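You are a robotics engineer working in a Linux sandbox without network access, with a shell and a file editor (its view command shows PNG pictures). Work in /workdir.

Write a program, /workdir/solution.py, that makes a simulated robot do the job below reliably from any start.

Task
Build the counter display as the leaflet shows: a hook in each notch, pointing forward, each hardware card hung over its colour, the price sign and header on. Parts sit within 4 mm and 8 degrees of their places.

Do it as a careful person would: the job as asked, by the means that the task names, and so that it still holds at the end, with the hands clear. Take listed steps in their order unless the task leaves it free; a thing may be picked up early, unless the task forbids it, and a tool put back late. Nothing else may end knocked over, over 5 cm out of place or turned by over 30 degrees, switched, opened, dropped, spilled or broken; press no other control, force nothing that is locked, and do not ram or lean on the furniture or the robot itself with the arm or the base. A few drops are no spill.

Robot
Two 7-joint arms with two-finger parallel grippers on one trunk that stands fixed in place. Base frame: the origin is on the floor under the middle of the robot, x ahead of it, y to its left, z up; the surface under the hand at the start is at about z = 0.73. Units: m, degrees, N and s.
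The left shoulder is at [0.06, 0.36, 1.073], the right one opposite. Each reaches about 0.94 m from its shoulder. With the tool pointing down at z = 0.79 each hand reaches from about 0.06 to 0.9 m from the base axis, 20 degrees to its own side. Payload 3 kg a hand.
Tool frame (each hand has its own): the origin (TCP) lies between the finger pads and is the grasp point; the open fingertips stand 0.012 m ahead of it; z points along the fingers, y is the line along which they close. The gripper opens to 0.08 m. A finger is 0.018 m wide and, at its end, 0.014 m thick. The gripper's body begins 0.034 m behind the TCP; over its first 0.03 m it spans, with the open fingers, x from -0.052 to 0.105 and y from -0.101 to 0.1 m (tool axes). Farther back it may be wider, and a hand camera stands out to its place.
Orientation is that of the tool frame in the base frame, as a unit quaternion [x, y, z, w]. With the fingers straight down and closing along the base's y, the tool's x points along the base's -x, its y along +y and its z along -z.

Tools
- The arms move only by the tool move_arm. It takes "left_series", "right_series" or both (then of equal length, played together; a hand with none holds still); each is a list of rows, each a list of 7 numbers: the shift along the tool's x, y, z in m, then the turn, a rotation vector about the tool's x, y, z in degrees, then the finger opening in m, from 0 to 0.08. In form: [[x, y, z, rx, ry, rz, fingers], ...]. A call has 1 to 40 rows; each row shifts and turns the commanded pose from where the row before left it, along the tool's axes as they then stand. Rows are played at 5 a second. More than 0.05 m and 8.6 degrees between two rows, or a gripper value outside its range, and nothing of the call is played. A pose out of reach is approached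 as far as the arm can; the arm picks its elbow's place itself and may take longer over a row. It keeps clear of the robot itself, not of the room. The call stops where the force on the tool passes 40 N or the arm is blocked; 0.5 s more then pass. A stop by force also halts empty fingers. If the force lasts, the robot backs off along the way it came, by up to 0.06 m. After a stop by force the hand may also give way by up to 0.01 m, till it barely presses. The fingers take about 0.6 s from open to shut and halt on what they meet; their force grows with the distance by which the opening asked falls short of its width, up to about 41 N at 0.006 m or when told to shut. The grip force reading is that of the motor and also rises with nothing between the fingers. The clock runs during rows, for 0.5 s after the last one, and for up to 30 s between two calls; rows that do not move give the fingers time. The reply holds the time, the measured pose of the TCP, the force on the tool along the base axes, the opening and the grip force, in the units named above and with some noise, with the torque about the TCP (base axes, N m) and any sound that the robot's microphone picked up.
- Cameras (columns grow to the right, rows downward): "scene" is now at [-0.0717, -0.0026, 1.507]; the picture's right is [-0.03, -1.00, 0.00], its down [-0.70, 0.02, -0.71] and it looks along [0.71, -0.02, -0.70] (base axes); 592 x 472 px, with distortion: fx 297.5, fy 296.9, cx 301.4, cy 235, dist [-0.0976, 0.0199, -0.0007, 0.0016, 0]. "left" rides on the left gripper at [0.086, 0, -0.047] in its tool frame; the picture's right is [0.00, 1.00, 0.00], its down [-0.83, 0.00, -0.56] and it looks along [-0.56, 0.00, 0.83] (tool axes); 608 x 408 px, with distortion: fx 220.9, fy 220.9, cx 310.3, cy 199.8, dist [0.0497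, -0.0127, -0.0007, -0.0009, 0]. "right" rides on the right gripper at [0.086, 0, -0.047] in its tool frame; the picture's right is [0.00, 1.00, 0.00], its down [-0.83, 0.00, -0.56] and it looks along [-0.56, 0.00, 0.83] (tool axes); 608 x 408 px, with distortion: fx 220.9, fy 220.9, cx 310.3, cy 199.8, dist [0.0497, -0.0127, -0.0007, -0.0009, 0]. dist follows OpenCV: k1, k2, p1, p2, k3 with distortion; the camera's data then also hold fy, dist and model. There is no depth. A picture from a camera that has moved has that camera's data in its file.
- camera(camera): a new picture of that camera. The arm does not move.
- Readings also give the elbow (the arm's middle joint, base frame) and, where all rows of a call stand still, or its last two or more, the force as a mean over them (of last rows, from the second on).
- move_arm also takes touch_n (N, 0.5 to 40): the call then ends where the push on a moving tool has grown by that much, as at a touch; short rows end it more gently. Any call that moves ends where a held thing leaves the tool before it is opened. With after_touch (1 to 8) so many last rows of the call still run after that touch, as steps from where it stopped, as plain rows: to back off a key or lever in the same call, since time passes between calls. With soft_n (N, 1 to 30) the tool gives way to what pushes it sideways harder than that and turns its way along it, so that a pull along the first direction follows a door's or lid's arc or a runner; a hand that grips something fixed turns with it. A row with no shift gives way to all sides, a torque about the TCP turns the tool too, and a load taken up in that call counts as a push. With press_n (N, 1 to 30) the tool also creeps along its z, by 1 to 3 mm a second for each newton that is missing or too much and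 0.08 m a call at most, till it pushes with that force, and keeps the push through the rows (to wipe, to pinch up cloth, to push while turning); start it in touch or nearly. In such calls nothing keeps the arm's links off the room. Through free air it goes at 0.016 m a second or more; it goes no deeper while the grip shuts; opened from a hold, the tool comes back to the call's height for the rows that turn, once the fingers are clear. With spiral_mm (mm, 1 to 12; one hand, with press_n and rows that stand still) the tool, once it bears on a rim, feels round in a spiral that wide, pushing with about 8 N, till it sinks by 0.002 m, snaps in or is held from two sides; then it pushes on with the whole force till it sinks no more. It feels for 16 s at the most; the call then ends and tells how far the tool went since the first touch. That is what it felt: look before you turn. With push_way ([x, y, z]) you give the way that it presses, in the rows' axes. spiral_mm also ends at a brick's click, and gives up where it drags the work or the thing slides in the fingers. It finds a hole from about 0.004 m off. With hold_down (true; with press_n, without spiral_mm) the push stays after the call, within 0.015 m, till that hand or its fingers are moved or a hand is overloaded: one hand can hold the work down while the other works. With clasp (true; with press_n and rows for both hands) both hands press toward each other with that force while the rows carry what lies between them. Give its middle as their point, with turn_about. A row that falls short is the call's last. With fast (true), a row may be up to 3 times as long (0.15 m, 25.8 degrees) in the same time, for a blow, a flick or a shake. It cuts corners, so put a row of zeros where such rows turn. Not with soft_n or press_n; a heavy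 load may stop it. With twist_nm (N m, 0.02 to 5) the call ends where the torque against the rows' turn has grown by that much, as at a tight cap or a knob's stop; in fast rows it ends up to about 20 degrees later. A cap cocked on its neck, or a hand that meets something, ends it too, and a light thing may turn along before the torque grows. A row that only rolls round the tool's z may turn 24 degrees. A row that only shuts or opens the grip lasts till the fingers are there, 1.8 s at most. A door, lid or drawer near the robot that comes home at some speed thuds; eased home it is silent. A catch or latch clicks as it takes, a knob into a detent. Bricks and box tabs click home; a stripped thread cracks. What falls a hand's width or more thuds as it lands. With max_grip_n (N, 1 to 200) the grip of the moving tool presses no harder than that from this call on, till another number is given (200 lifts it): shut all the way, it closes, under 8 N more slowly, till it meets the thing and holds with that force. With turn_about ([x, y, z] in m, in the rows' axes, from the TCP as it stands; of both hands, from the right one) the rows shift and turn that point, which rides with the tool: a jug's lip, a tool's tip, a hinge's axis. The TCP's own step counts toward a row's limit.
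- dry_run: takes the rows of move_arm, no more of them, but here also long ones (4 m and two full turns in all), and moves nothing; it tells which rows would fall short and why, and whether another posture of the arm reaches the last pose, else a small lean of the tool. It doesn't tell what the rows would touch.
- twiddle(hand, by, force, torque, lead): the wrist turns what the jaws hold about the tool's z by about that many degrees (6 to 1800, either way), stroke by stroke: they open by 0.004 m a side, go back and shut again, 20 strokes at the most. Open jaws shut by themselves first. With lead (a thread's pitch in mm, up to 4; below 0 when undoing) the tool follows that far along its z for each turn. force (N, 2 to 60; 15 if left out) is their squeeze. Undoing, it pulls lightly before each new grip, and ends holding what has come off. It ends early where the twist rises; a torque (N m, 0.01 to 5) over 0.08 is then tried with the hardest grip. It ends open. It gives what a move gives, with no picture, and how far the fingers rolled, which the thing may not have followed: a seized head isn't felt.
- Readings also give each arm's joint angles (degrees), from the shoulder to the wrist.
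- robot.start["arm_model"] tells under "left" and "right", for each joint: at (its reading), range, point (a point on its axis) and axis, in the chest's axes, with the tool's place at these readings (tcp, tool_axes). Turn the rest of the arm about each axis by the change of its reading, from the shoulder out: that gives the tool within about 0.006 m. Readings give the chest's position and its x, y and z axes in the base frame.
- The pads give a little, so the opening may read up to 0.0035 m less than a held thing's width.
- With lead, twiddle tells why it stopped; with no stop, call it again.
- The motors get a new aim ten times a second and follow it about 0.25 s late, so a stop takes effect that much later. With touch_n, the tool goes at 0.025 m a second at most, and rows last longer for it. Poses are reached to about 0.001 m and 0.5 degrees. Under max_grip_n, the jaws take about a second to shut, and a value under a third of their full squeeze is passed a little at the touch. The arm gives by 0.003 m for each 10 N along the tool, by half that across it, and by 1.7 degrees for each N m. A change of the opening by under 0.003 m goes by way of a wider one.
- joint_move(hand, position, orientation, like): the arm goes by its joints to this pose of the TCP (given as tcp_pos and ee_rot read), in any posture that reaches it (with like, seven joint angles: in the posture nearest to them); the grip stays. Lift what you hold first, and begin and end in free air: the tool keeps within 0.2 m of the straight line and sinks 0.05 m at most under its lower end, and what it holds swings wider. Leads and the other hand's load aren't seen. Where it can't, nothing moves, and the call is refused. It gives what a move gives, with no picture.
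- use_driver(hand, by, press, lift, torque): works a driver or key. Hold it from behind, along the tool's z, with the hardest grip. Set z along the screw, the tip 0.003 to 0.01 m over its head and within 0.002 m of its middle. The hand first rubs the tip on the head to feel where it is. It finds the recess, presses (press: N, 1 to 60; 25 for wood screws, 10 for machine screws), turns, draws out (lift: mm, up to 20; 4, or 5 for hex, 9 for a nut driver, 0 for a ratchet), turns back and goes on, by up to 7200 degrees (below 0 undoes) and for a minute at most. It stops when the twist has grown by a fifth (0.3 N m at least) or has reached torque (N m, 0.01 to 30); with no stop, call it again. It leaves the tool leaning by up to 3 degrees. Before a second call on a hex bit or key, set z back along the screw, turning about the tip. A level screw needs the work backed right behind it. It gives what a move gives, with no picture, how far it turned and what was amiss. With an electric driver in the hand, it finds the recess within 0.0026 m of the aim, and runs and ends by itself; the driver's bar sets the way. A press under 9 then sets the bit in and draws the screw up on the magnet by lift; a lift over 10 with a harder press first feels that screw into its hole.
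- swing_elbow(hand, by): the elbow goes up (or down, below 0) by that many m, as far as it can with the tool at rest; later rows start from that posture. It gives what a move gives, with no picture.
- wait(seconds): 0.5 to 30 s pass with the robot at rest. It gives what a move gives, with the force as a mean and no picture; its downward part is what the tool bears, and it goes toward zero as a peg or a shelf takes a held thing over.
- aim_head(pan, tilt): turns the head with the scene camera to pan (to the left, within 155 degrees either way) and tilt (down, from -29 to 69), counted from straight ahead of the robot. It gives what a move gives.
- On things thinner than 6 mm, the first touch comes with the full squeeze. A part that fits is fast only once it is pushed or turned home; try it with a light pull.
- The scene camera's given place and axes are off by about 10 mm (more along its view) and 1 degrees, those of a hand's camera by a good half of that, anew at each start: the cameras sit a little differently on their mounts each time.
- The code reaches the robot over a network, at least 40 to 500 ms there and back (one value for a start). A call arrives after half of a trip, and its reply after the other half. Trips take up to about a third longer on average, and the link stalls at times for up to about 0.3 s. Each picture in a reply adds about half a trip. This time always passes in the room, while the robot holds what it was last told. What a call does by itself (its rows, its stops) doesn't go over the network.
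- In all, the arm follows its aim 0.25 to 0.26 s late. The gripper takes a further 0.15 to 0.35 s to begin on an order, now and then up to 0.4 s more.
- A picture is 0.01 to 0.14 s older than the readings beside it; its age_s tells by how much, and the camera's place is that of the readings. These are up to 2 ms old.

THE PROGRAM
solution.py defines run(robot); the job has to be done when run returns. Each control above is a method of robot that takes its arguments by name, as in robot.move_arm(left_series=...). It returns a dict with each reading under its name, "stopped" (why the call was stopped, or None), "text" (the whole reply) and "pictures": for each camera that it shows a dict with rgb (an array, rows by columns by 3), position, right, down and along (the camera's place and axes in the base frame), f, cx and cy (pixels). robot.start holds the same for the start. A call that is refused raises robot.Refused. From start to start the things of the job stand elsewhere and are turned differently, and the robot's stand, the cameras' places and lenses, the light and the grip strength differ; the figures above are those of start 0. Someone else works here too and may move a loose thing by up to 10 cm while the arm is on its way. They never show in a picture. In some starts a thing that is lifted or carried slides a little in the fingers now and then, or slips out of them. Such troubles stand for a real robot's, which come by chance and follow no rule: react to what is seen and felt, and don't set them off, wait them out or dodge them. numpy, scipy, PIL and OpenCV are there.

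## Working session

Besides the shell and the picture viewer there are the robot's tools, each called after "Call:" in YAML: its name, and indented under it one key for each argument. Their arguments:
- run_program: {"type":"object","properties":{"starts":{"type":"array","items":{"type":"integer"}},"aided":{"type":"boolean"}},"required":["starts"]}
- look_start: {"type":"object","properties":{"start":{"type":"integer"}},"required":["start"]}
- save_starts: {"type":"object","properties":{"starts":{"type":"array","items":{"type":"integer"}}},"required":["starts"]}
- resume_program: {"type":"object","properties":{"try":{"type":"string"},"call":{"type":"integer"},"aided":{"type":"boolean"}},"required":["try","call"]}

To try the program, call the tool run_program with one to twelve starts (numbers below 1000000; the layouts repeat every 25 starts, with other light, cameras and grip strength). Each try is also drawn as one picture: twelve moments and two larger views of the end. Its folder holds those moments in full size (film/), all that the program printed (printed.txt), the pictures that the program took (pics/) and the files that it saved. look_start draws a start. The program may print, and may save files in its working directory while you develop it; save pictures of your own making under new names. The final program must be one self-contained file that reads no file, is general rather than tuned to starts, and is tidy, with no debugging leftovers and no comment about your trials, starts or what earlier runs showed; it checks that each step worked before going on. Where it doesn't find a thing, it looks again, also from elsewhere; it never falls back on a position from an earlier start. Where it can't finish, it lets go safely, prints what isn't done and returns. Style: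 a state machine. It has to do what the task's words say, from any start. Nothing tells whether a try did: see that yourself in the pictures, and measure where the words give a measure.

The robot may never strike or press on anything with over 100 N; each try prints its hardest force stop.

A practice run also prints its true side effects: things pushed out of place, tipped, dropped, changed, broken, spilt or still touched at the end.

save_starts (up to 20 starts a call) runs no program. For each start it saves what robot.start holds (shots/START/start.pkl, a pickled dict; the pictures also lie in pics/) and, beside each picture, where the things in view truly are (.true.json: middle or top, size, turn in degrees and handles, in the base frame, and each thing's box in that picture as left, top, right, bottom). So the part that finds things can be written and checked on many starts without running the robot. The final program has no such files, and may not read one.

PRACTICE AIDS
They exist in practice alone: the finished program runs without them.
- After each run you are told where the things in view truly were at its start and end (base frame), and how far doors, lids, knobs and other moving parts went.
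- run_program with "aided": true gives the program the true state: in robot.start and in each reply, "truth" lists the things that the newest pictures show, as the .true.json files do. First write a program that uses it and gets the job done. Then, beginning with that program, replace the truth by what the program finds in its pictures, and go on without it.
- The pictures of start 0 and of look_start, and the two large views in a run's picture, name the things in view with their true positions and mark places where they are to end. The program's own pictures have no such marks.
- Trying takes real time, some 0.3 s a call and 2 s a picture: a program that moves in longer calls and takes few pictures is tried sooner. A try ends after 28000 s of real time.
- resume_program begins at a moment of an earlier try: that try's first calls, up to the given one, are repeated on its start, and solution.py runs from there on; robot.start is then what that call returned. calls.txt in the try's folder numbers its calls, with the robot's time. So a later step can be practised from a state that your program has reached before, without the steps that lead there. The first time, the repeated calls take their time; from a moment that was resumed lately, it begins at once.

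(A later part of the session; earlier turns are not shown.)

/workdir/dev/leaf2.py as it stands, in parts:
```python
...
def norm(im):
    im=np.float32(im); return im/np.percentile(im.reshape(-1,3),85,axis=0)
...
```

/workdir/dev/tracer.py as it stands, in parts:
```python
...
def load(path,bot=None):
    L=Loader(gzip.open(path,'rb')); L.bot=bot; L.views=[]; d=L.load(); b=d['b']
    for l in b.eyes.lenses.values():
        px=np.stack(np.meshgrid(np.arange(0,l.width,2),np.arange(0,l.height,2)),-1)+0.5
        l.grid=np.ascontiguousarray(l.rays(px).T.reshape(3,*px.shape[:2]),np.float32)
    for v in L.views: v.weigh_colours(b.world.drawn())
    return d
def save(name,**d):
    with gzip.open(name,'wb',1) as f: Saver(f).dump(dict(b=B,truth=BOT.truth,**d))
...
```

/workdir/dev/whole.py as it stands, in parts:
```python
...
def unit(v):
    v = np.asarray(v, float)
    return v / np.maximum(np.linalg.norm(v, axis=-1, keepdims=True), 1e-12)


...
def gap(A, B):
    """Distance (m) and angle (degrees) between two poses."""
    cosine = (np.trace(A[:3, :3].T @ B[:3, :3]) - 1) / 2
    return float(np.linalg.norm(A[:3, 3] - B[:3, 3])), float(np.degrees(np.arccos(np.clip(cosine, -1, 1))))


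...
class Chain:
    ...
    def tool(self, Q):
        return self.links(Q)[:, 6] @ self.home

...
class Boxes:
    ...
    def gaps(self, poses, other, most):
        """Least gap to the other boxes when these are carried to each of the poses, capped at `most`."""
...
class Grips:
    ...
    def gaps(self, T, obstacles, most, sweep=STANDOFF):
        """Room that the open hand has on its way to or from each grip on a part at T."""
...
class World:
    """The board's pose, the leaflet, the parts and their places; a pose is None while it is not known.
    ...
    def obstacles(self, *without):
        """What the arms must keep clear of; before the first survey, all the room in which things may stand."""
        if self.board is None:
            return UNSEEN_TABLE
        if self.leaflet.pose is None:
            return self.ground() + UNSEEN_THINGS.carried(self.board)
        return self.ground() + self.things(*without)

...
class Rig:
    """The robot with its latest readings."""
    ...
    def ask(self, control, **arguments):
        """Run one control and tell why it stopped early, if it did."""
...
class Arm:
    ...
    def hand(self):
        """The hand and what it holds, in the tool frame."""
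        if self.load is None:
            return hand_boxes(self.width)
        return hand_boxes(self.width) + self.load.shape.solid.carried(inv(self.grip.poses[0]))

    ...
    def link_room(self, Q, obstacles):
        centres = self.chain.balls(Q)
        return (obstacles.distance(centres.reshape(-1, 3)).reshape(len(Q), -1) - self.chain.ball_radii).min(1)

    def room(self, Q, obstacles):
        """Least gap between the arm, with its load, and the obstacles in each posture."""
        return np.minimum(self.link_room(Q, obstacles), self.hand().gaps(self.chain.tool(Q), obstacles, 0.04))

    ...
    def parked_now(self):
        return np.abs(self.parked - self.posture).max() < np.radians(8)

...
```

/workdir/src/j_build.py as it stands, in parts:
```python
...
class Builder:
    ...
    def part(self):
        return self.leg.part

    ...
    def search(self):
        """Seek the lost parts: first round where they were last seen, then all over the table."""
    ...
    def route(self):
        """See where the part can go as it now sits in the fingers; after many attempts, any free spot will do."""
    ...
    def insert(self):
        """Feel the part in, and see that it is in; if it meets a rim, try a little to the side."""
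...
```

```bash
cd /workdir && awk '/LEG green card: blue card/,/survey #980/' runs/012_start55/printed.txt | cut -c1-200; awk '$1>=950 && $1<=980' runs/012_start55/moves.txt | cut -c1-160; ls runs/012_start55/img | awk -F_ '$1>=950 && $1<=980' | tr '\n' ' '
```

```text
LEG green card: blue card[ 53 -34 132] w46 right (tilt 77 az -0 cam +1.0) -> [-90. 150.   7.] (tilt 15 az -0 cam -0.3) real 3864 cpu 163
  approach #958 t=1463
    follow #962 blue card 1v trust 2.5 g/a 3.0 a 12035 e 0.75/516 d 0.4 moved 0.9 1.1 err [-1.  -0.   1.8] (yaw 90.0 tilt 2)
    follow #964 blue card 2v trust 1.9 g/a 3.2 a 30450 e 0.58/1010 d 0.3 moved 0.3 1.0 err [-0.8  0.1  1.7] (yaw 90.0 tilt 2)
    hand #972 1v trust 2.9 g/a 3.4 a 30686 e 0.82/459 d 0.3 slid [ 0.  -0.4 -0.2  0.5  0.3 -0.4] err [-1.2  0.6  1.4] (yaw 90.0 tilt 2)
  carry #972 t=1488
    hand #975 1v trust 2.4 g/a 3.8 a 32471 e 0.67/462 d 0.3 slid [-1.9  0.6 -3.2  1.5 -2.6  1.3] err [-1.1  1.1  3.6] (yaw -90.0 tilt 90)
  set_down #975 t=1496
    touch #977 short [-0.3 -0.  18.9] F [-0.5  0.   0. ] [-3.  0.  3.]
  verify #979 t=1504
    follow #980 blue card 1v trust 3.2 g/a 4.3 a 12639 e 0.79/545 d 0.2 moved 2.3 1.7 err [-0.8  1.9  2.4] (yaw -88.0 tilt 90)
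NO ERRAND for green card
  survey #980 t=1504
950 t1451 move_arm left 1 [ 762.  -132.5  867.6] F [-0.4, 0.7, 0.4] [-0.01, 0.01, -0.04] w 39.0  
951 t1454 move_arm left 13 [ 703.8 -131.5  877.4] F [0.3, 1.0, 0.2] [0.03, 0.0, 0.02] w 39.0  
954 t1457 joint_move right  [ 419.6 -480.1 1053.8] F [-0.7, -0.5, -0.2] [0.01, -0.02, 0.0] w 54.1  
955 t1458 joint_move left  [ 661.5 -187.5  937.2] F [0.8, -0.4, -0.6] [-0.01, 0.02, 0.02] w 39.0  
956 t1462 joint_move left  [ 698.8 -179.2 1007.3] F [0.7, 0.1, 0.1] [-0.02, -0.02, -0.01] w 39.0  
957 t1463 joint_move left  [ 739.  -122.6  947.9] F [-0.5, -0.4, -0.6] [0.0, 0.02, -0.04] w 39.0  
959 t1469 joint_move left  [ 419.5  480.4 1052.8] F [0.1, -1.9, 0.4] [0.01, -0.01, 0.02] w 39.0  
960 t1473 joint_move right  [634.2 -63.7 872.9] F [-0.2, 0.3, -0.4] [0.03, -0.03, 0.04] w 54.1  
961 t1474 joint_move right  [711.8 -64.5 854.5] F [-0.2, 0.6, 0.8] [-0.03, 0.0, 0.03] w 54.1  
963 t1476 move_arm right 9 [743.6 -64.3 845.9] F [1.1, 0.2, -0.4] [0.0, -0.02, 0.02] w 54.1  
965 t1478 move_arm right 6 [765.7 -65.9 841.2] F [0.6, 0.1, 0.2] [0.0, 0.05, -0.02] w 54.1  
966 t1480 move_arm right 4 [771.  -64.6 839. ] F [-0.8, 0.4, -0.2] [-0.04, -0.01, -0.02] w 54.1  
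967 t1481 move_arm right 1 [771.1 -65.5 840.4] F [-0.4, -0.1, -0.2] [0.02, 0.0, 0.0] w 54.1  
968 t1482 move_arm right 1 [771.3 -65.6 839.3] F [-0.1, -1.0, 0.2] [-0.02, 0.03, 0.04] w 54.1  
969 t1482 move_arm right 1 [769.4 -65.5 840.3] F [-0.4, 0.3, 0.1] [0.04, 0.0, 0.01] w 54.1  
970 t1484 move_arm right 1 [769.4 -65.5 840.2] F [0.2, 0.4, 1.0] [0.02, 0.02, -0.02] w 43.9  
971 t1488 move_arm right 17 [707.2 -64.4 843.7] F [0.8, -0.2, -0.9] [-0.04, -0.01, 0.02] w 43.9  
973 t1494 joint_move right  [584.  144.2 917.4] F [0.3, 0.6, -0.4] [-0.02, -0.02, 0.04] w 43.9  
974 t1496 joint_move right  [667.  121.  797.7] F [0.0, 0.1, -0.7] [-0.04, 0.0, -0.02] w 43.9  
976 t1498 move_arm right 10 [664.2 120.  758.8] F [-0.4, -0.7, -1.3] [-0.02, 0.01, 0.04] w 43.9  
977 t1500 move_arm right 16 [664.8 120.  757.7] F [-0.5, 0.0, 0.0] [-0.03, 0.0, 0.03] w 43.9 stopped in row 4 (right hand): the force on the tool changed by as 
978 t1501 move_arm right 1 [664.8 119.  757.7] F [-1.1, 0.0, -0.5] [0.02, 0.01, 0.02] w 53.9  
979 t1504 move_arm right 12 [651.4 116.4 815.6] F [0.0, -0.3, 0.3] [0.0, 0.03, 0.05] w 53.9  
0952_left.png 0953_right.png 0958_left.png 0962_right.png 0964_right.png 0972_right.png 0975_right.png 0980_right.png 
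```

```bash
cd /workdir && cat > /tmp/q.py <<'E'
import sys,glob; sys.path.insert(0,'/workdir/dev')
from tracer import *
for f in sorted(glob.glob('/workdir/runs/012_start55/case09[5-8]*.pk')):
    d=load(f)
    print(f[-30:],[(t['name'][:5],t['centre'],t['tilt']) for t in d['truth'] if 'red' in t['name'] or 'price' in t['name']])
d=load('/workdir/runs/012_start55/state0972_carry.pk'); b=d['b']; a=b.arm; w=b.world
way=a.route(b.leg.postures[-1]); q=a.posture
print(np.degrees(q).round(),np.degrees(way).round())
for g in way:
    Q=np.linspace(q,g,30); T=a.chain.tool(Q)
    for p in w.parts:
        if p.name in('red card','price sign'):
            print(p.name,(1000*a.hand().gaps(T,p.solid,0.2)).round().astype(int),(1000*a.link_room(Q,p.solid)).min().round())
    print((T[::3,:3,3]*1000).round().tolist())
    q=g
E
python /tmp/q.py; python - <<'E'
from PIL import Image
im=[Image.open('/workdir/runs/012_start55/img/%s.png'%n) for n in ('0962_right','0972_right','0975_right','0980_right')]
o=Image.new('RGB',(1216,816))
for k,i in enumerate(im): o.paste(i,(608*(k%2),408*(k//2)))
o.save('/workdir/v/q.png')
E
```

```text
/case0953_follow_green_card.pk [('red h', [0.781, 0.072, 0.87], 2), ('price', [0.748, -0.031, 0.777], 0)]
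5/case0962_follow_blue_card.pk [('red h', [0.781, 0.072, 0.87], 2), ('price', [0.748, -0.031, 0.777], 0)]
5/case0964_follow_blue_card.pk [('red h', [0.781, 0.072, 0.87], 2), ('price', [0.748, -0.031, 0.777], 0)]
t55/case0972_hand_blue_card.pk [('red h', [0.781, 0.072, 0.87], 2), ('price', [0.748, -0.031, 0.777], 0)]
t55/case0975_hand_blue_card.pk [('red h', [0.789, 0.07, 0.871], 4), ('price', [0.751, -0.031, 0.777], 9)]
5/case0980_follow_blue_card.pk [('red h', [0.789, 0.07, 0.871], 4), ('price', [0.751, -0.031, 0.777], 9)]
[  42.   42.  -13.  107. -137.   46.  -16.] [[ 30.  38.  18.  92. -31.  44.  65.]
 [ 29.  57.  14.  76. -33.  40.  60.]]
price sign [ 31  43  44  46  48  51  53  56  59  63  66  70  74  78  82  87  92  98 103 108 114 120 125 131 138 145 152 160 169 147] 155.0
red card [ 74  86  83  82  80  75  71  69  68  67  66  65  64  66  70  74  79  84  90  95  99 102 108 118 127 132 135 137 142 148] 177.0
[[707.0, -64.0, 844.0], [702.0, -51.0, 848.0], [695.0, -37.0, 851.0], [686.0, -20.0, 854.0], [675.0, -2.0, 858.0], [662.0, 19.0, 862.0], [647.0, 42.0, 868.0], [631.0, 68.0, 877.0], [614.0, 95.0, 889.0], [596.0, 124.0, 905.0]]
price sign [147 143 140 137 134 131 128 124 121 118 115 113 112 109 106 103 100  97  95  94  93  90  86  84  81  79  76  73  70  67] 171.0
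red card [148 144 141 138 135 132 128 125 122 119 116 113 110 108 105 102  99  96  94  91  88  86  83  81  78  76  73  71  69  66] 106.0
[[584.0, 144.0, 917.0], [593.0, 144.0, 906.0], [603.0, 142.0, 895.0], [612.0, 141.0, 883.0], [621.0, 139.0, 871.0], [630.0, 136.0, 858.0], [638.0, 134.0, 846.0], [646.0, 131.0, 833.0], [654.0, 127.0, 820.0], [662.0, 123.0, 806.0]]
```

View /workdir/v/q.png

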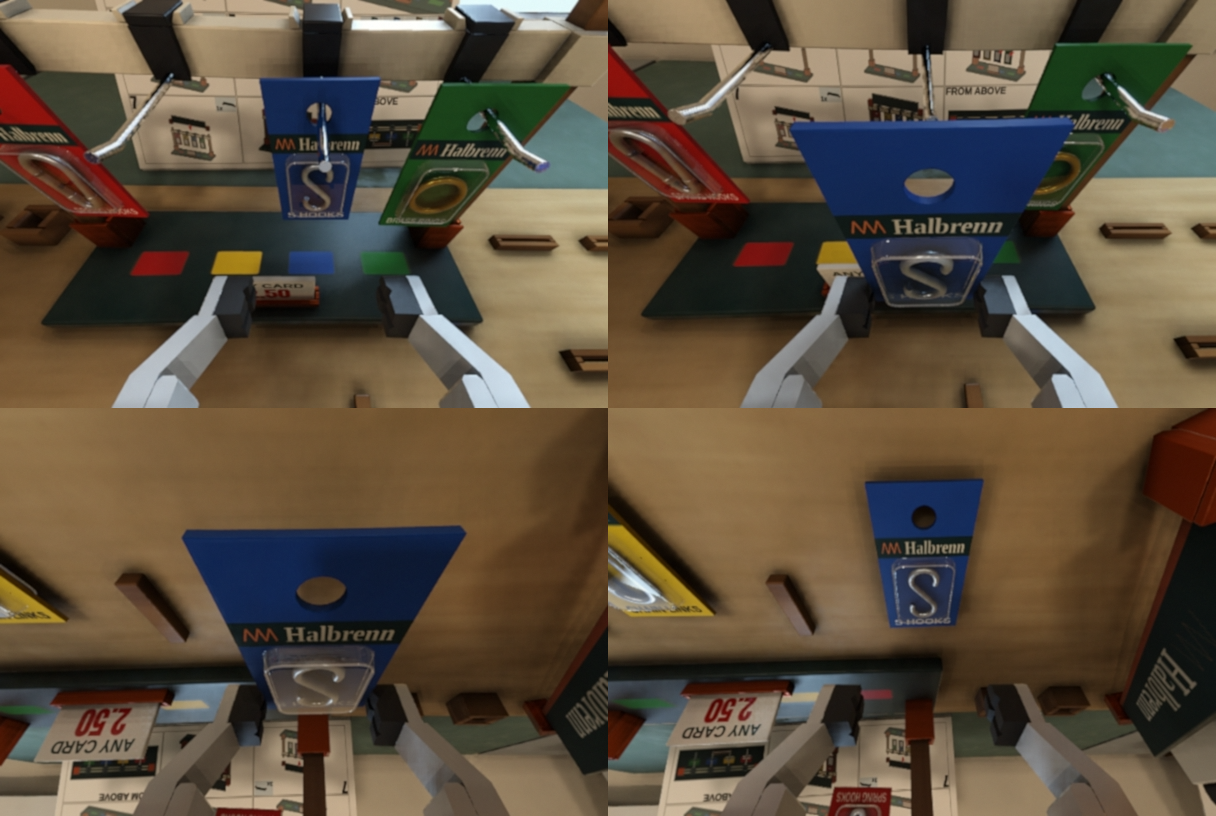

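```bash
cd /workdir && ls runs/012_start55/film; sed -n 968,978p runs/012_start55/calls.txt | cut -c1-400; cat > /tmp/q.py <<'E'
import sys,glob; sys.path.insert(0,'/workdir/dev')
from tracer import *
d=load('/workdir/runs/012_start55/state0975_set_down.pk'); b=d['b']; a=b.arm
print(np.degrees(a.posture)); print(b.rig.readings['text'])
E
python /tmp/q.py
```

```text
00_0s.png
01_44s.png
02_119s.png
03_197s.png
04_310s.png
05_432s.png
06_663s.png
07_865s.png
08_1065s.png
09_1313s.png
10_1536s.png
11_1845s.png
968 1495.7 s camera
969 1498.5 s move_arm
970 1499.8 s move_arm
971 1501.3 s move_arm
972 1504.3 s move_arm
973 1504.3 s camera
974 1506.3 s joint_move
975 1509.2 s joint_move
976 1511.1 s joint_move
977 1511.2 s camera
978 1513.7 s joint_move
[ 28.8  57.3  14.4  75.4 -32.9  39.8  60. ]
t: 1495.6
left_tcp_pos: [0.4203, 0.48, 1.0534]
left_ee_rot: [-0.001, 1.0, -0.001, -0.001]
left_ft_force: [0.2, 1.0, -0.3]
left_ft_torque: [-0.01, -0.05, -0.03]
left_grip_width: 0.039
left_grasp_force: 0.1
left_joint angles: [-17.8, -28.6, -0.6, 149.9, -0.3, 58.8, -18.1]
left_elbow: [-0.0148, 0.3383, 1.3927]
right_tcp_pos: [0.667, 0.121, 0.7977]
right_ee_rot: [0.005, 0.991, 0.004, 0.13]
right_ft_force: [0.0, 0.1, -0.7]
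right_ft_torque: [-0.04, 0.0, -0.02]
right_grip_width: 0.0439
right_grasp_force: 27.4
right_joint angles: [28.8, 57.3, 14.4, 75.4, -32.9, 39.8, 60.0]
right_elbow: [0.3208, -0.1944, 1.1762]
chest position: [0.0, 0.0002, 1.073]
chest axes: [[1.0, 0.0, -0.0001], [0.0, 1.0, -0.0001], [0.0001, 0.0001, 1.0]]
head pan, tilt: [0.1, 44.9]
```

```bash
cd /workdir && grep -h REFUSED runs/012_*/moves.txt runs/009_*/moves.txt | sed 's/REFUSED [0-9]* //; s/[0-9.]\+/N/g' | sort | uniq -c | sort -rn | head; grep -h -A2 -B1 REFUSED runs/012_start55/moves.txt | cut -c1-220 | head -30; grep -h "^   !" runs/012_*/printed.txt runs/009_*/printed.txt | sed 's/call [0-9]* //' | cut -c1-150 | sort | uniq -c | sort -rn | head -20
```

```text
     28    joint_move it found no way there; nothing moved
377 t607 joint_move right  [569.1  41.  876.9] F [0.7, -0.3, 0.2] [-0.01, 0.02, -0.04] w 20.9  
   REFUSED 378 joint_move it found no way there; nothing moved
379 t610 joint_move right  [701.2 -36.5 971. ] F [-0.2, 0.1, 0.0] [-0.01, -0.03, 0.01] w 20.9  
380 t614 joint_move right  [ 738.1  -22.8 1102.5] F [-0.1, 1.0, -0.3] [-0.02, -0.02, -0.06] w 20.9  
--
416 t663 move_arm left 13 [508.  178.8 796.2] F [-0.2, -0.1, -0.2] [0.02, 0.01, 0.02] w 20.8  
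   REFUSED 418 joint_move it found no way there; nothing moved
419 t666 joint_move left  [ 678.1  201.1 1044.8] F [-0.1, -1.1, -1.0] [0.04, 0.0, 0.01] w 20.8  
420 t670 joint_move left  [ 694.5  237.5 1291.3] F [-0.1, -0.6, -0.7] [-0.01, -0.01, 0.03] w 20.8  
   REFUSED 421 joint_move it found no way there; nothing moved
422 t673 joint_move left  [ 779.3  148.  1130.6] F [-0.4, 0.2, -0.3] [0.05, -0.01, -0.03] w 20.8  
   REFUSED 423 joint_move it found no way there; nothing moved
424 t674 joint_move left  [ 802.8   80.8 1054.7] F [-0.5, -1.5, -0.7] [-0.03, -0.02, 0.01] w 20.8  
425 t676 joint_move left  [809.7  11.1 986.4] F [0.1, 0.0, -0.4] [0.02, 0.01, -0.02] w 20.7  
--
592 t910 move_arm right 13 [ 530.6 -211.3  798.2] F [0.1, -0.8, -0.6] [-0.01, -0.01, 0.0] w 44.4  
   REFUSED 594 joint_move it found no way there; nothing moved
595 t913 joint_move right  [ 619.5 -144.1  833.2] F [0.0, 0.0, 0.3] [0.03, 0.03, -0.04] w 44.4  
596 t914 joint_move right  [667.5 -22.8 971.9] F [1.0, 0.3, 0.2] [0.0, 0.01, -0.03] w 44.4  
--
797 t1214 joint_move right  [ 665.5  -21.1 1002.4] F [-0.2, -1.3, -0.8] [0.04, -0.01, 0.01] w 43.8  
   REFUSED 798 joint_move it found no way there; nothing moved
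799 t1216 joint_move right  [643.4 -80.9 840.9] F [0.4, -0.7, 0.1] [-0.01, -0.02, 0.04] w 43.8  
800 t1219 joint_move right  [613.6 -29.3 795.2] F [0.8, 0.0, 0.7] [0.0, 0.0, -0.02] w 43.8  
--
929 t1426 move_arm left 13 [ 624.3 -184.4  815.2] F [0.5, 0.6, 0.5] [0.01, 0.01, 0.03] w 30.1  
   REFUSED 931 joint_move it found no way there; nothing moved
932 t1428 joint_move left  [ 655.  -121.2  810.7] F [-0.3, -0.2, -0.3] [0.01, 0.03, 0.03] w 30.1  
933 t1430 joint_move left  [ 699.6 -129.7  869.3] F [0.2, -0.3, -0.4] [0.01, 0.0, 0.01] w 30.1  
      1    ! move_arm stopped in row 3 (left hand): the held thing left the tool; the commanded pose is now the measured o []
      1    ! move_arm stopped in row 1 (right hand): the held thing left the tool; the commanded pose is now the measured  []
      1    ! move_arm stopped in row 1 (left hand): the held thing left the tool; the commanded pose is now the measured o []
      1    ! joint_move stopped (right hand): the held thing left the tool; the commanded pose is now the measured one []
      1    ! joint_move stopped (right hand): the held thing left the tool; the commanded pose is now the measured one ['heard: thud']
      1    ! joint_move stopped (left hand): the held thing left the tool; the commanded pose is now the measured one []grep: runs/009_*/moves.txt: No such file or directory
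```

```bash
cd /workdir && cat > dev/exp1.py <<'E'
import sys; sys.path.insert(0,'/workdir/dev')
from whole import *
np.set_printoptions(precision=1,suppress=True,linewidth=200)
def run(robot):
    w=World(); rig=Rig(robot,w); a=rig.arms[1]
    def go(q):
        q=np.radians(q); T=a.chain.tool(q[None])[0]; t=rig.readings['t']; q0=a.posture
        P=a.chain.tool(np.linspace(q0,q,30))[:,:3,3]
        try: r=rig.ask('joint_move',hand='right',position=T[:3,3].tolist(),orientation=Rotation.from_matrix(T[:3,:3]).as_quat().tolist(),like=np.degrees(q).tolist())
        except Trouble as e: print(e); return
        print('t %.1f dur %.2f'%(t,rig.readings['t']-t),'dq',np.degrees(q-q0),'path %.3f'%np.linalg.norm(np.diff(P,axis=0),axis=1).sum(),'end',np.degrees(a.posture-q),r)
    A=[42,42,-13,107,-137,46,-16]; B=[30,38,18,92,-31,44,65]
    go([25,10,-5,115,-70,55,0]); go([42,20,-13,107,-137,46,-16]); go(A); go(B)
E
cat > solution.py <<'E'
import sys; sys.path.insert(0,'/workdir/dev')
from exp1 import run
E
```

```text
(no output)
```

Call:
run_program:
  starts: [55]
  aided: true

```text
start 55: the program ran to its end; ended at 10 s after 4 calls; force stops 0; side effects: none; picture: runs/013_start55/film.png
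truly, at the start (base frame, m): display post middle [0.825, 0.21, 0.835], turned -90.0 degrees; display post middle [0.825, 0.29, 0.835], turned -90.0 degrees; display crossbar middle [0.665, -0.03, 0.76], turned -90.0 degrees; display hook middle [0.529, 0.207, 0.738], turned -113.0 degrees; display hook middle [0.63, 0.349, 0.752], turned -99.0 degrees; display hook middle [0.793, 0.405, 0.752], turned 84.0 degrees; display hook middle [0.887, 0.283, 0.76], turned -36.0 degrees; red hardware card middle [0.823, -0.222, 0.772], turned -10.0 degrees; yellow hardware card middle [0.541, -0.244, 0.743], turned 13.0 degrees; blue hardware card middle [0.709, -0.189, 0.747], turned 0.0 degrees; green hardware card middle [0.909, -0.372, 0.743], turned -14.0 degrees; price sign middle [0.625, -0.33, 0.761], turned -90.0 degrees; header sign middle [0.626, 0.088, 0.773], turned -91.0 degrees; counter display board middle [0.725, -0.03, 0.746], turned -90.0 degrees; display plinth middle [0.787, -0.03, 0.766], turned -90.0 degrees
truly, at the end (base frame, m): display post middle [0.825, 0.21, 0.835], turned -90.0 degrees; display post middle [0.825, 0.29, 0.835], turned -90.0 degrees; display crossbar middle [0.665, -0.03, 0.76], turned -90.0 degrees; display hook middle [0.529, 0.207, 0.738], turned -113.0 degrees; display hook middle [0.63, 0.349, 0.752], turned -99.0 degrees; display hook middle [0.793, 0.405, 0.752], turned 84.0 degrees; display hook middle [0.887, 0.283, 0.76], turned -36.0 degrees; red hardware card middle [0.823, -0.222, 0.772], turned -10.0 degrees; yellow hardware card middle [0.541, -0.244, 0.743], turned 13.0 degrees; blue hardware card middle [0.709, -0.189, 0.747], turned 0.0 degrees; green hardware card middle [0.909, -0.372, 0.743], turned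 -14.0 degrees; price sign middle [0.625, -0.33, 0.761], turned -90.0 degrees; header sign middle [0.626, 0.088, 0.773], turned -91.0 degrees; counter display board middle [0.725, -0.03, 0.746], turned -90.0 degrees; display plinth middle [0.787, -0.03, 0.766], turned -90.0 degrees
t 0.0 dur 2.40 dq [  8.5  15.8 -10.3 -22.2 -70.7   6.4 -21.4] path 0.216 end [-0.2 -0.1  0.2  0.1 -0.1 -0.1  0. ] None
t 2.4 dur 2.50 dq [ 17.2  10.1  -8.2  -8.1 -66.9  -8.9 -16. ] path 0.226 end [-3.3 -0.2  3.7  0.2 -0.2  1.1 -0.9] None
t 4.9 dur 1.40 dq [ 3.3 22.2 -3.7 -0.2  0.2 -1.1  0.9] path 0.276 end [-0.5  0.   0.6  0.1 -0.4  0.6 -0.1] None
t 6.3 dur 3.30 dq [-11.5  -4.   30.4 -15.1 106.4  -2.6  81.1] path 0.250 end [-0.1  0.   0.   0.2  0.  -0.3  0.1] None
```

```bash
cd /workdir && sed -n 962,969p runs/012_start55/calls.txt; ls runs/013_start55/film; python - <<'E'
from PIL import Image
import glob
f=sorted(glob.glob('/workdir/runs/013_start55/film/*.png')); im=[Image.open(x) for x in f]; print(im[0].size)
E
```

```text
962 1482.3 s move_arm
963 1484.0 s move_arm
964 1488.0 s move_arm
965 1488.0 s camera
966 1494.2 s joint_move
967 1495.6 s joint_move
968 1495.7 s camera
969 1498.5 s move_arm
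00_0s.png
01_0s.png
02_0s.png
03_6s.png
04_6s.png
05_6s.png
06_6s.png
07_6s.png
08_6s.png
09_10s.png
10_10s.png
11_10s.png
(640, 400)
```

View /workdir/runs/013_start55/film.png

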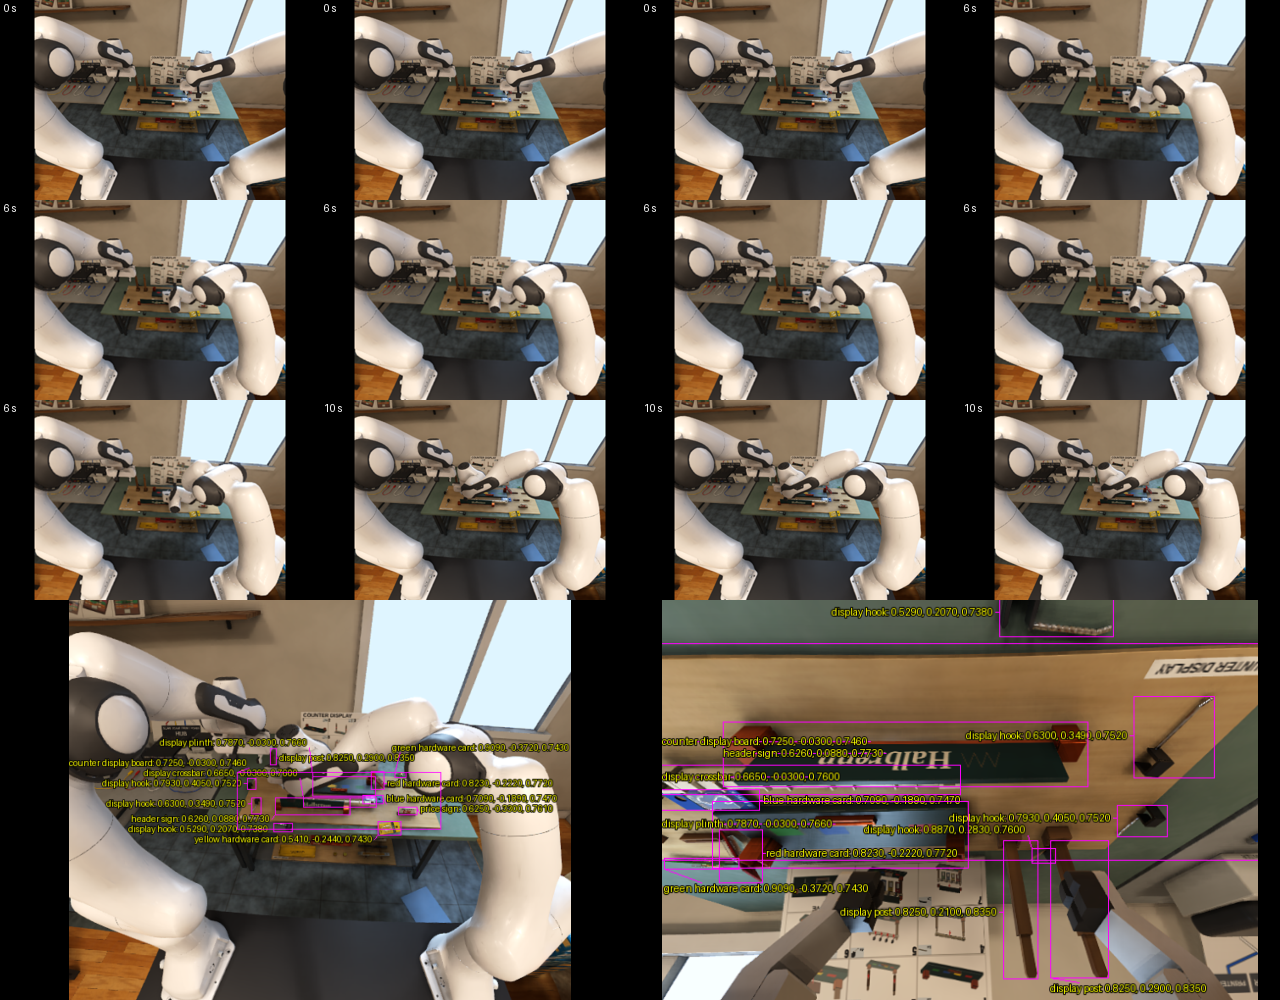

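```bash
cd /workdir && cat > dev/jm1.py <<'E'
import sys,glob,re; sys.path.insert(0,'/workdir/dev')
from tracer import *
rows=[]
for run in sorted(glob.glob('/workdir/runs/012_*')):
    times={int(l.split()[0]):float(l.split()[1]) for l in open(run+'/calls.txt') if l[0].isdigit()}
    mv={}; refused=[]
    for l in open(run+'/moves.txt'):
        p=l.split()
        if p[0]=='REFUSED': refused.append(int(p[1]))
        else: mv[int(p[0])]=l
    tt=lambda n: times[n-sum(r<=n for r in refused)]
    for f in sorted(glob.glob(run+'/state*_carry.pk')):
        n=int(f[-13:-9]); d=load(f); b=d['b']; a=b.arm
        if not a.other.parked_now(): continue
        way=a.route(b.leg.postures[-1]); q=a.posture
        for k,g in enumerate(way if way is not None else []):
            c=n+1+k
            T=a.chain.tool(np.linspace(q,g,30)); dq=np.degrees(np.abs(g-q)).max()
            info=dict(run=run[-2:],call=c,side=a.side,q=q,g=g,other=a.other.posture,part=b.part.name,dq=dq,first=k==0,room=1000*a.room(np.linspace(q,g,30),b.world.obstacles(a.load)).min())
            if c in refused: rows.append(dict(info,dur=-1)); break
            if c not in mv or 'joint_move' not in mv[c]: break
            pos=np.array([float(x) for x in re.search(r'\[([^\]]*)\]',mv[c]).group(1).split()])
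            if np.linalg.norm(pos-T[-1,:3,3]*1000)>3: break
            rows.append(dict(info,dur=tt(c)-tt(c-1),path=np.linalg.norm(np.diff(T[:,:3,3],axis=0),axis=1).sum())); q=g
pickle.dump(rows,open('/workdir/dev/jm.pkl','wb'))
E
timeout 550 python dev/jm1.py; python - <<'E'
import pickle,numpy as np
R=pickle.load(open('/workdir/dev/jm.pkl','rb')); print(len(R))
ex=np.array([r['dur']-0.85-0.0225*r['dq'] for r in R]); ok=np.array([r['dur']>0 for r in R]); first=np.array([r['first'] for r in R])
print(np.percentile(ex[ok&first],[5,25,50,75,90,95]).round(1),np.percentile(ex[ok&~first],[5,25,50,75,90,95]).round(1))
for r,e in zip(R,ex):
    if r['dur']<0 or e>(1.8 if r['first'] else 0.6): print(r['run'],r['call'],r['side'],r['part'],'first' if r['first'] else '','dq %.0f dur %.1f extra %.1f room %.0f'%(r['dq'],r['dur'],e,r['room']),np.degrees(r['q']).round(),np.degrees(r['g']).round())
E
```

```text
307
[0.3 0.5 0.7 1.1 1.4 1.8] [0.  0.1 0.2 0.3 0.9 1. ]
32 318 right price sign  dq 36 dur 2.7 extra 1.0 room 27 [ 14.  31.  10. 111.  16.  34. -80.] [ 18.  54.   7.  75.  12.  46. -75.]
32 480 right hook  dq 220 dur -1.0 extra -6.8 room 33 [  58.   49.  -11.   72.  -20.   39. -122.] [23. 48. -5. 56. 35. 69. 98.]
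32 522 left hook first dq 191 dur -1.0 extra -6.1 room 39 [ 28.  39. -31. 119. -32.   9. -97.] [ 22.  44. -15.  54.  41.  79.  94.]
32 564 left hook  dq 35 dur 2.5 extra 0.9 room 30 [-2. 53. -3. 69. 59. 45. 87.] [-5. 50.  2. 87. 53. 62. 52.]
32 622 right red card first dq 42 dur 4.8 extra 3.0 room 33 [ 3. 66. -7. 58. 44. 52. 89.] [  8.  24. -11. 100.  42.  52.  88.]
32 623 right red card  dq 202 dur 6.0 extra 0.6 room 31 [  8.  24. -11. 100.  42.  52.  88.] [  30.   24.   13.  120.  -59.   12. -113.]
32 681 right yellow card  dq 102 dur 4.9 extra 1.8 room 40 [-21.  24.  27. 102. -20.  48.  37.] [  39.   23.    3.  115. -122.   50.  -36.]
32 743 left blue card first dq 108 dur 5.2 extra 1.9 room 40 [ 25.  35.  -4. 116. -15.  15.  37.] [  40.   33.    3.  107. -122.   49.  -32.]
32 838 right green card  dq 137 dur 5.7 extra 1.8 room 38 [ 0. 26. -3. 96. -9. 47. 36.] [  37.   24.   -9.  131. -145.   54.  -11.]
32 876 left header  dq 33 dur 2.6 extra 1.0 room 25 [21. 15.  2. 85. 84. 57. 56.] [10. 48. -1. 64. 65. 72. 74.]
43 292 left hook first dq 7 dur 4.3 extra 3.3 room 26 [  -6.   79.   29.   46.  -22.   30. -192.] [ -13.   73.   32.   49.  -20.   35. -197.]
43 293 left hook  dq 133 dur -1.0 extra -4.8 room 40 [ -13.   73.   32.   49.  -20.   35. -197.] [ 10.  15.  16.  85.  40.  20. -64.]
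43 330 right post  dq 198 dur -1.0 extra -6.3 room 27 [25. 43. -0. 76. 53. 53. 85.] [  -4.   33.    5.  102.  -69.    1. -113.]
43 780 right hook  dq 99 dur 3.8 extra 0.7 room 25 [26. 15.  1. 85. -6. 53. -8.] [ 21.  47. -15.  64.  28.  68.  91.]
43 936 left hook  dq 227 dur -1.0 extra -7.0 room 30 [ 39.  25. -14. 104.  17.  64.  28.] [  52.   28.   -3.  129. -124.   59. -199.]
43 965 left hook first dq 107 dur 5.7 extra 2.4 room 18 [ 74.  40. -33. 127.  44.  -3.   6.] [  21.    8.   -5.  122.   41.   50. -101.]
43 988 right hook  dq 8 dur 1.7 extra 0.7 room 22 [ 29.  52. -13.  50.  41.  71. 101.] [ 24.  55. -12.  52.  43.  69.  93.]
52 427 right hook  dq 99 dur 4.0 extra 0.9 room 25 [26. 15.  1. 85. -6. 53. -8.] [ 20.  48. -15.  63.  28.  69.  91.]
52 517 left hook  dq 182 dur -1.0 extra -5.9 room 39 [   4.   55.    4.   62.   -5.   40. -144.] [  7.  35.   0. 115.  72.  54.  38.]
52 541 right hook  dq 195 dur -1.0 extra -6.2 room 34 [ 42.  46.  12.  84. -51.  40. -95.] [ 29.  52. -14.  49.  40.  72. 101.]
52 583 left red card  dq 123 dur 5.7 extra 2.1 room 34 [25. 30. -2. 99.  1. 51. 52.] [  62.   34.  -20.  102. -122.   54.  -28.]
52 622 right yellow card first dq 12 dur 3.0 extra 1.9 room 40 [ 15.  41. -31. 108.   9.  35.  82.] [ 14.  29. -38. 109.   4.  45.  77.]
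52 623 right yellow card  dq 148 dur 6.5 extra 2.3 room 39 [ 14.  29. -38. 109.   4.  45.  77.] [  39.   22.   -8.  130. -144.   50.  -11.]
52 624 right yellow card  dq 16 dur 2.1 extra 0.9 room 26 [  39.   22.   -8.  130. -144.   50.  -11.] [  35.   33.   -9.  114. -147.   45.  -11.]
52 698 right green card  dq 30 dur 2.5 extra 1.0 room 30 [-27.  39.  28. 102. -25.  36.  -1.] [-23.  32.   6. 126.   6.   8. -24.]
54 356 right hook first dq 172 dur -1.0 extra -5.7 room 34 [ 46.  54.   7.  77. -46.  53. -72.] [ 23.  49.  -6.  55.  34.  70. 100.]
54 398 left hook  dq 142 dur -1.0 extra -5.0 room 40 [ 14.  46. -10.  71. -17.  82. -49.] [ 22.  43. -15.  56.  42.  78.  93.]
54 658 right blue card first dq 20 dur 3.8 extra 2.5 room 40 [ -18.   59.    9.   67.    8.   58. -148.] [ -14.   39.   11.   72.    9.   71. -139.]
54 659 right blue card  dq 54 dur 3.1 extra 1.0 room 35 [ -14.   39.   11.   72.    9.   71. -139.] [  40.   35.   14.   84.  -21.   45. -147.]
54 660 right blue card  dq 21 dur 2.2 extra 0.9 room 40 [  40.   35.   14.   84.  -21.   45. -147.] [  37.   56.    9.   78.  -24.   29. -149.]
55 378 right hook  dq 187 dur -1.0 extra -6.1 room 40 [ 33.  27.   6. 116. -61.  23. -89.] [25. 33. -6. 72. 34. 68. 99.]
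55 418 left hook first dq 141 dur -1.0 extra -5.0 room 39 [  34.   22.   -5.  146. -147.   49. -185.] [ 30.   0.  -9. 100. -53.  60. -44.]
55 594 right yellow card first dq 56 dur -1.0 extra -3.1 room 31 [ -17.   34.   20.  124. -128.  -12.   22.] [  34.   23.    0.  116. -130.   44.  -31.]
55 798 right yellow card  dq 106 dur -1.0 extra -4.2 room 25 [  55.   24.  -20.  119. -139.   56. -198.] [   2.   45.   31.  103.  -33.   41. -129.]
55 931 left green card first dq 116 dur -1.0 extra -4.5 room 24 [45. 55. -1. 76. -5. 34. 18.] [  44.   53.    1.   84. -121.   54.  -38.]
55 973 right blue card first dq 106 dur 6.2 extra 3.0 room 24 [  42.   42.  -13.  107. -137.   46.  -16.] [ 30.  38.  18.  92. -31.  44.  65.]
66 145 right post  dq 101 dur 4.0 extra 0.9 room 27 [  49.   66.  -28.   43.  -29.   30. -113.] [   9.   31.   -3.   93. -130.    6.  -45.]
66 395 right price sign  dq 33 dur 2.5 extra 0.9 room 27 [ 25.  29.  -4. 114.  27.  36. -91.] [ 24.  50.  -5.  81.  24.  47. -85.]
66 592 right hook first dq 193 dur -1.0 extra -6.2 room 34 [ 52.  54.  -6.  76. -13.  48. -92.] [ 35.  36. -23.  66.  27.  78. 101.]
66 654 right hook first dq 163 dur -1.0 extra -5.5 room 33 [ 45.  49.   6.  85. -47.  50. -69.] [ 25.  36. -14.  67.  40.  74.  94.]
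66 875 right blue card  dq 167 dur 5.3 extra 0.7 room 40 [ -27.   30.   18.  107.  -14.   60. -182.] [  42.   25.  -11.  128. -139.   51.  -15.]
73 69 right crossbar  dq 80 dur -1.0 extra -3.6 room 40 [-4. 64. 13. 53. 22. 55. 76.] [ -2.   0.   8. 100. -57.  29.  17.]
73 275 right price sign  dq 7 dur 1.8 extra 0.8 room 32 [ 22.  29.  -6. 109.  -3.  43. -71.] [ 27.  29.  -5. 110.  -3.  43. -64.]
73 412 right hook  dq 163 dur -1.0 extra -5.5 room 25 [ 51.  36.  -4.  75. -12.  74. -69.] [ 26.  51. -19.  58.  32.  71.  94.]
73 448 left hook first dq 47 dur 4.3 extra 2.4 room 40 [ 57.  46. -48. 125.  21.  10.  51.] [ 11.  15.  -1.  85. -14.   9.  16.]
73 540 left hook  dq 15 dur 2.0 extra 0.8 room 25 [  3.  41.  15.  60.  21.  73. -81.] [ 11.  56.  14.  52.  20.  64. -79.]
73 630 right red card  dq 39 dur 2.7 extra 1.0 room 38 [ -4.  38.   4.  76.   3.  52. -20.] [35. 34.  2. 84. -4. 46.  9.]
73 631 right red card  dq 21 dur 2.2 extra 0.9 room 33 [35. 34.  2. 84. -4. 46.  9.] [42. 55. -0. 79. -7. 31. 17.]
73 732 right blue card  dq 37 dur 2.6 extra 0.9 room 40 [   3.   16.   14.  125.  -38.   30. -104.] [  35.   45.   15.   87.  -44.   40. -106.]
73 733 right blue card  dq 12 dur 1.9 extra 0.8 room 18 [  35.   45.   15.   87.  -44.   40. -106.] [  36.   56.   12.   77.  -45.   37. -107.]
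73 755 left blue card  dq 103 dur 4.7 extra 1.5 room 40 [ 21.  23.  -3. 126. -12.  17.  29.] [  41.   30.    1.  102. -115.   47.  -44.]
```

```bash
cd /workdir && cat > dev/exp1.py <<'E'
import sys,pickle; sys.path.insert(0,'/workdir/dev')
from whole import *
np.set_printoptions(precision=0,suppress=True,linewidth=200)
def run(robot):
    w=World(); rig=Rig(robot,w); a=rig.arms[1]
    def go(q,say=None):
        T=a.chain.tool(q[None])[0]; t=rig.readings['t']; q0=a.posture
        Ts=a.chain.tool(np.linspace(q0,q,30)); P=Ts[:,:3,3]
        rot=sum(gap(u,v)[1] for u,v in zip(Ts,Ts[1:]))
        u=unit(P[-1]-P[0]); off=(P-P[0]); s=np.clip(off@u,0,np.linalg.norm(P[-1]-P[0])); bulge=np.linalg.norm(off-s[:,None]*u,axis=1).max()
        info='dq %.0f path %.2f rot %.0f (direct %.0f) bulge %.3f sink %.3f'%(np.degrees(np.abs(q-q0)).max(),np.linalg.norm(np.diff(P,axis=0),axis=1).sum(),rot,gap(Ts[0],Ts[-1])[1],bulge,P[[0,-1],2].min()-P[:,2].min())
        try: r=rig.ask('joint_move',hand='right',position=T[:3,3].tolist(),orientation=Rotation.from_matrix(T[:3,:3]).as_quat().tolist(),like=np.degrees(q).tolist())
        except Trouble as e:
            if say: print(say,'REFUSED',info)
            if np.abs(q-q0).max()>0.3: go((q+q0)/2,say and '   half'); go(q,say and '   half')
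            return
        d=rig.readings['t']-t
        if say: print(say,'dur %.1f extra %.1f'%(d,d-0.85-0.0225*np.degrees(np.abs(q-q0)).max()),info,'end',np.degrees(a.posture-q),r)
    R={(r['run'],r['call']):r for r in pickle.load(open('/workdir/dev/jm.pkl','rb'))}
    go(np.radians([-60,0,0,110,0,55,0]))
    for key in [('32',480),('52',517),('54',398),('55',594),('55',378),('73',69),('32',681),('32',838),('52',583),('52',623),('73',755),('55',973),('43',965)]:
        r=R[key]; off=np.radians([-75,0,0,0,0,0,0]); off[0]-=(r['q'][0]+r['g'][0])/2
        mid=(a.posture+r['q']+off)/2; mid[1]-=0.3; go(mid); go(r['q']+off); go(r['q']+off); go(r['g']+off,'%s/%d %s (was %.1f)'%(*key,r['side'],r['dur']))
E
```

```text
(no output)
```

Call:
run_program:
  starts: [55]

```text
start 55: the program ran to its end; ended at 117 s after 53 calls; force stops 0; side effects: none; picture: runs/014_start55/film.png
truly, at the start (base frame, m): display post middle [0.825, 0.21, 0.835], turned -90.0 degrees; display post middle [0.825, 0.29, 0.835], turned -90.0 degrees; display crossbar middle [0.665, -0.03, 0.76], turned -90.0 degrees; display hook middle [0.529, 0.207, 0.738], turned -113.0 degrees; display hook middle [0.63, 0.349, 0.752], turned -99.0 degrees; display hook middle [0.793, 0.405, 0.752], turned 84.0 degrees; display hook middle [0.887, 0.283, 0.76], turned -36.0 degrees; red hardware card middle [0.823, -0.222, 0.772], turned -10.0 degrees; yellow hardware card middle [0.541, -0.244, 0.743], turned 13.0 degrees; blue hardware card middle [0.709, -0.189, 0.747], turned 0.0 degrees; green hardware card middle [0.909, -0.372, 0.743], turned -14.0 degrees; price sign middle [0.625, -0.33, 0.761], turned -90.0 degrees; header sign middle [0.626, 0.088, 0.773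], turned -91.0 degrees; counter display board middle [0.725, -0.03, 0.746], turned -90.0 degrees; display plinth middle [0.787, -0.03, 0.766], turned -90.0 degrees
truly, at the end (base frame, m): display post middle [0.825, 0.21, 0.835], turned -90.0 degrees; display post middle [0.825, 0.29, 0.835], turned -90.0 degrees; display crossbar middle [0.665, -0.03, 0.76], turned -90.0 degrees; display hook middle [0.529, 0.207, 0.738], turned -113.0 degrees; display hook middle [0.63, 0.349, 0.752], turned -99.0 degrees; display hook middle [0.793, 0.405, 0.752], turned 84.0 degrees; display hook middle [0.887, 0.283, 0.76], turned -36.0 degrees; red hardware card middle [0.823, -0.222, 0.772], turned -10.0 degrees; yellow hardware card middle [0.541, -0.244, 0.743], turned 13.0 degrees; blue hardware card middle [0.709, -0.189, 0.747], turned 0.0 degrees; green hardware card middle [0.909, -0.372, 0.743], turned -14.0 degrees; price sign middle [0.625, -0.33, 0.761], turned -90.0 degrees; header sign middle [0.626, 0.088, 0.773], turned -91.0 degrees
32/480 right (was -1.0) dur 6.1 extra 0.3 dq 219 path 0.33 rot 284 (direct 84) bulge 0.027 sink 0.000 end [ 1.  0. -3. -1.  2.  1. -1.] None
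52/517 left (was -1.0) dur 5.0 extra 0.1 dq 181 path 0.33 rot 253 (direct 115) bulge 0.029 sink 0.000 end [ 0.  0. -0.  0.  0. -0.  0.] None
54/398 left (was -1.0) dur 4.1 extra 0.0 dq 142 path 0.32 rot 157 (direct 149) bulge 0.024 sink 0.000 end [-1. -0.  1.  0. -1. -0.  0.] None
55/594 right (was -1.0) dur 2.3 extra 0.2 dq 56 path 0.31 rot 105 (direct 104) bulge 0.049 sink 0.003 end [ 1.  0. -2.  0.  0. -0.  0.] None
55/378 right (was -1.0) dur 5.1 extra 0.0 dq 187 path 0.32 rot 277 (direct 90) bulge 0.065 sink 0.000 end [ 1.  0. -1. -0.  1.  1. -0.] None
73/69 right (was -1.0) dur 2.7 extra 0.0 dq 81 path 0.52 rot 147 (direct 145) bulge 0.059 sink 0.000 end [ 2. -0. -2.  0.  0. -0. -0.] None
32/681 right (was 4.9) dur 3.1 extra -0.0 dq 102 path 0.40 rot 197 (direct 165) bulge 0.027 sink 0.011 end [ 1. -0. -1.  0. -0. -0.  0.] None
32/838 right (was 5.7) dur 4.0 extra 0.1 dq 136 path 0.34 rot 203 (direct 158) bulge 0.036 sink 0.000 end [ 2.  0. -1. -0.  0. -0.  0.] None
52/583 left (was 5.7) dur 3.6 extra -0.0 dq 124 path 0.22 rot 206 (direct 160) bulge 0.025 sink 0.006 end [ 2.  0. -2. -0.  1. -1.  0.] None
52/623 right (was 6.5) dur 4.3 extra 0.1 dq 149 path 0.54 rot 256 (direct 115) bulge 0.043 sink 0.000 end [ 2.  0. -3. -0.  0. -0.  1.] None
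73/755 left (was 4.7) dur 3.1 extra -0.1 dq 103 path 0.29 rot 186 (direct 179) bulge 0.029 sink 0.000 end [ 1.  0. -2. -0.  0. -1.  1.] None
55/973 right (was 6.2) dur 3.3 extra 0.1 dq 106 path 0.26 rot 183 (direct 179) bulge 0.013 sink 0.000 end [ 2. -0. -2.  0.  2. -0. -1.] None
43/965 left (was 5.7) dur 3.3 extra 0.0 dq 108 path 0.22 rot 96 (direct 89) bulge 0.016 sink 0.000 end [ 5.  0. -5.  0.  1.  0. -1.] None
```

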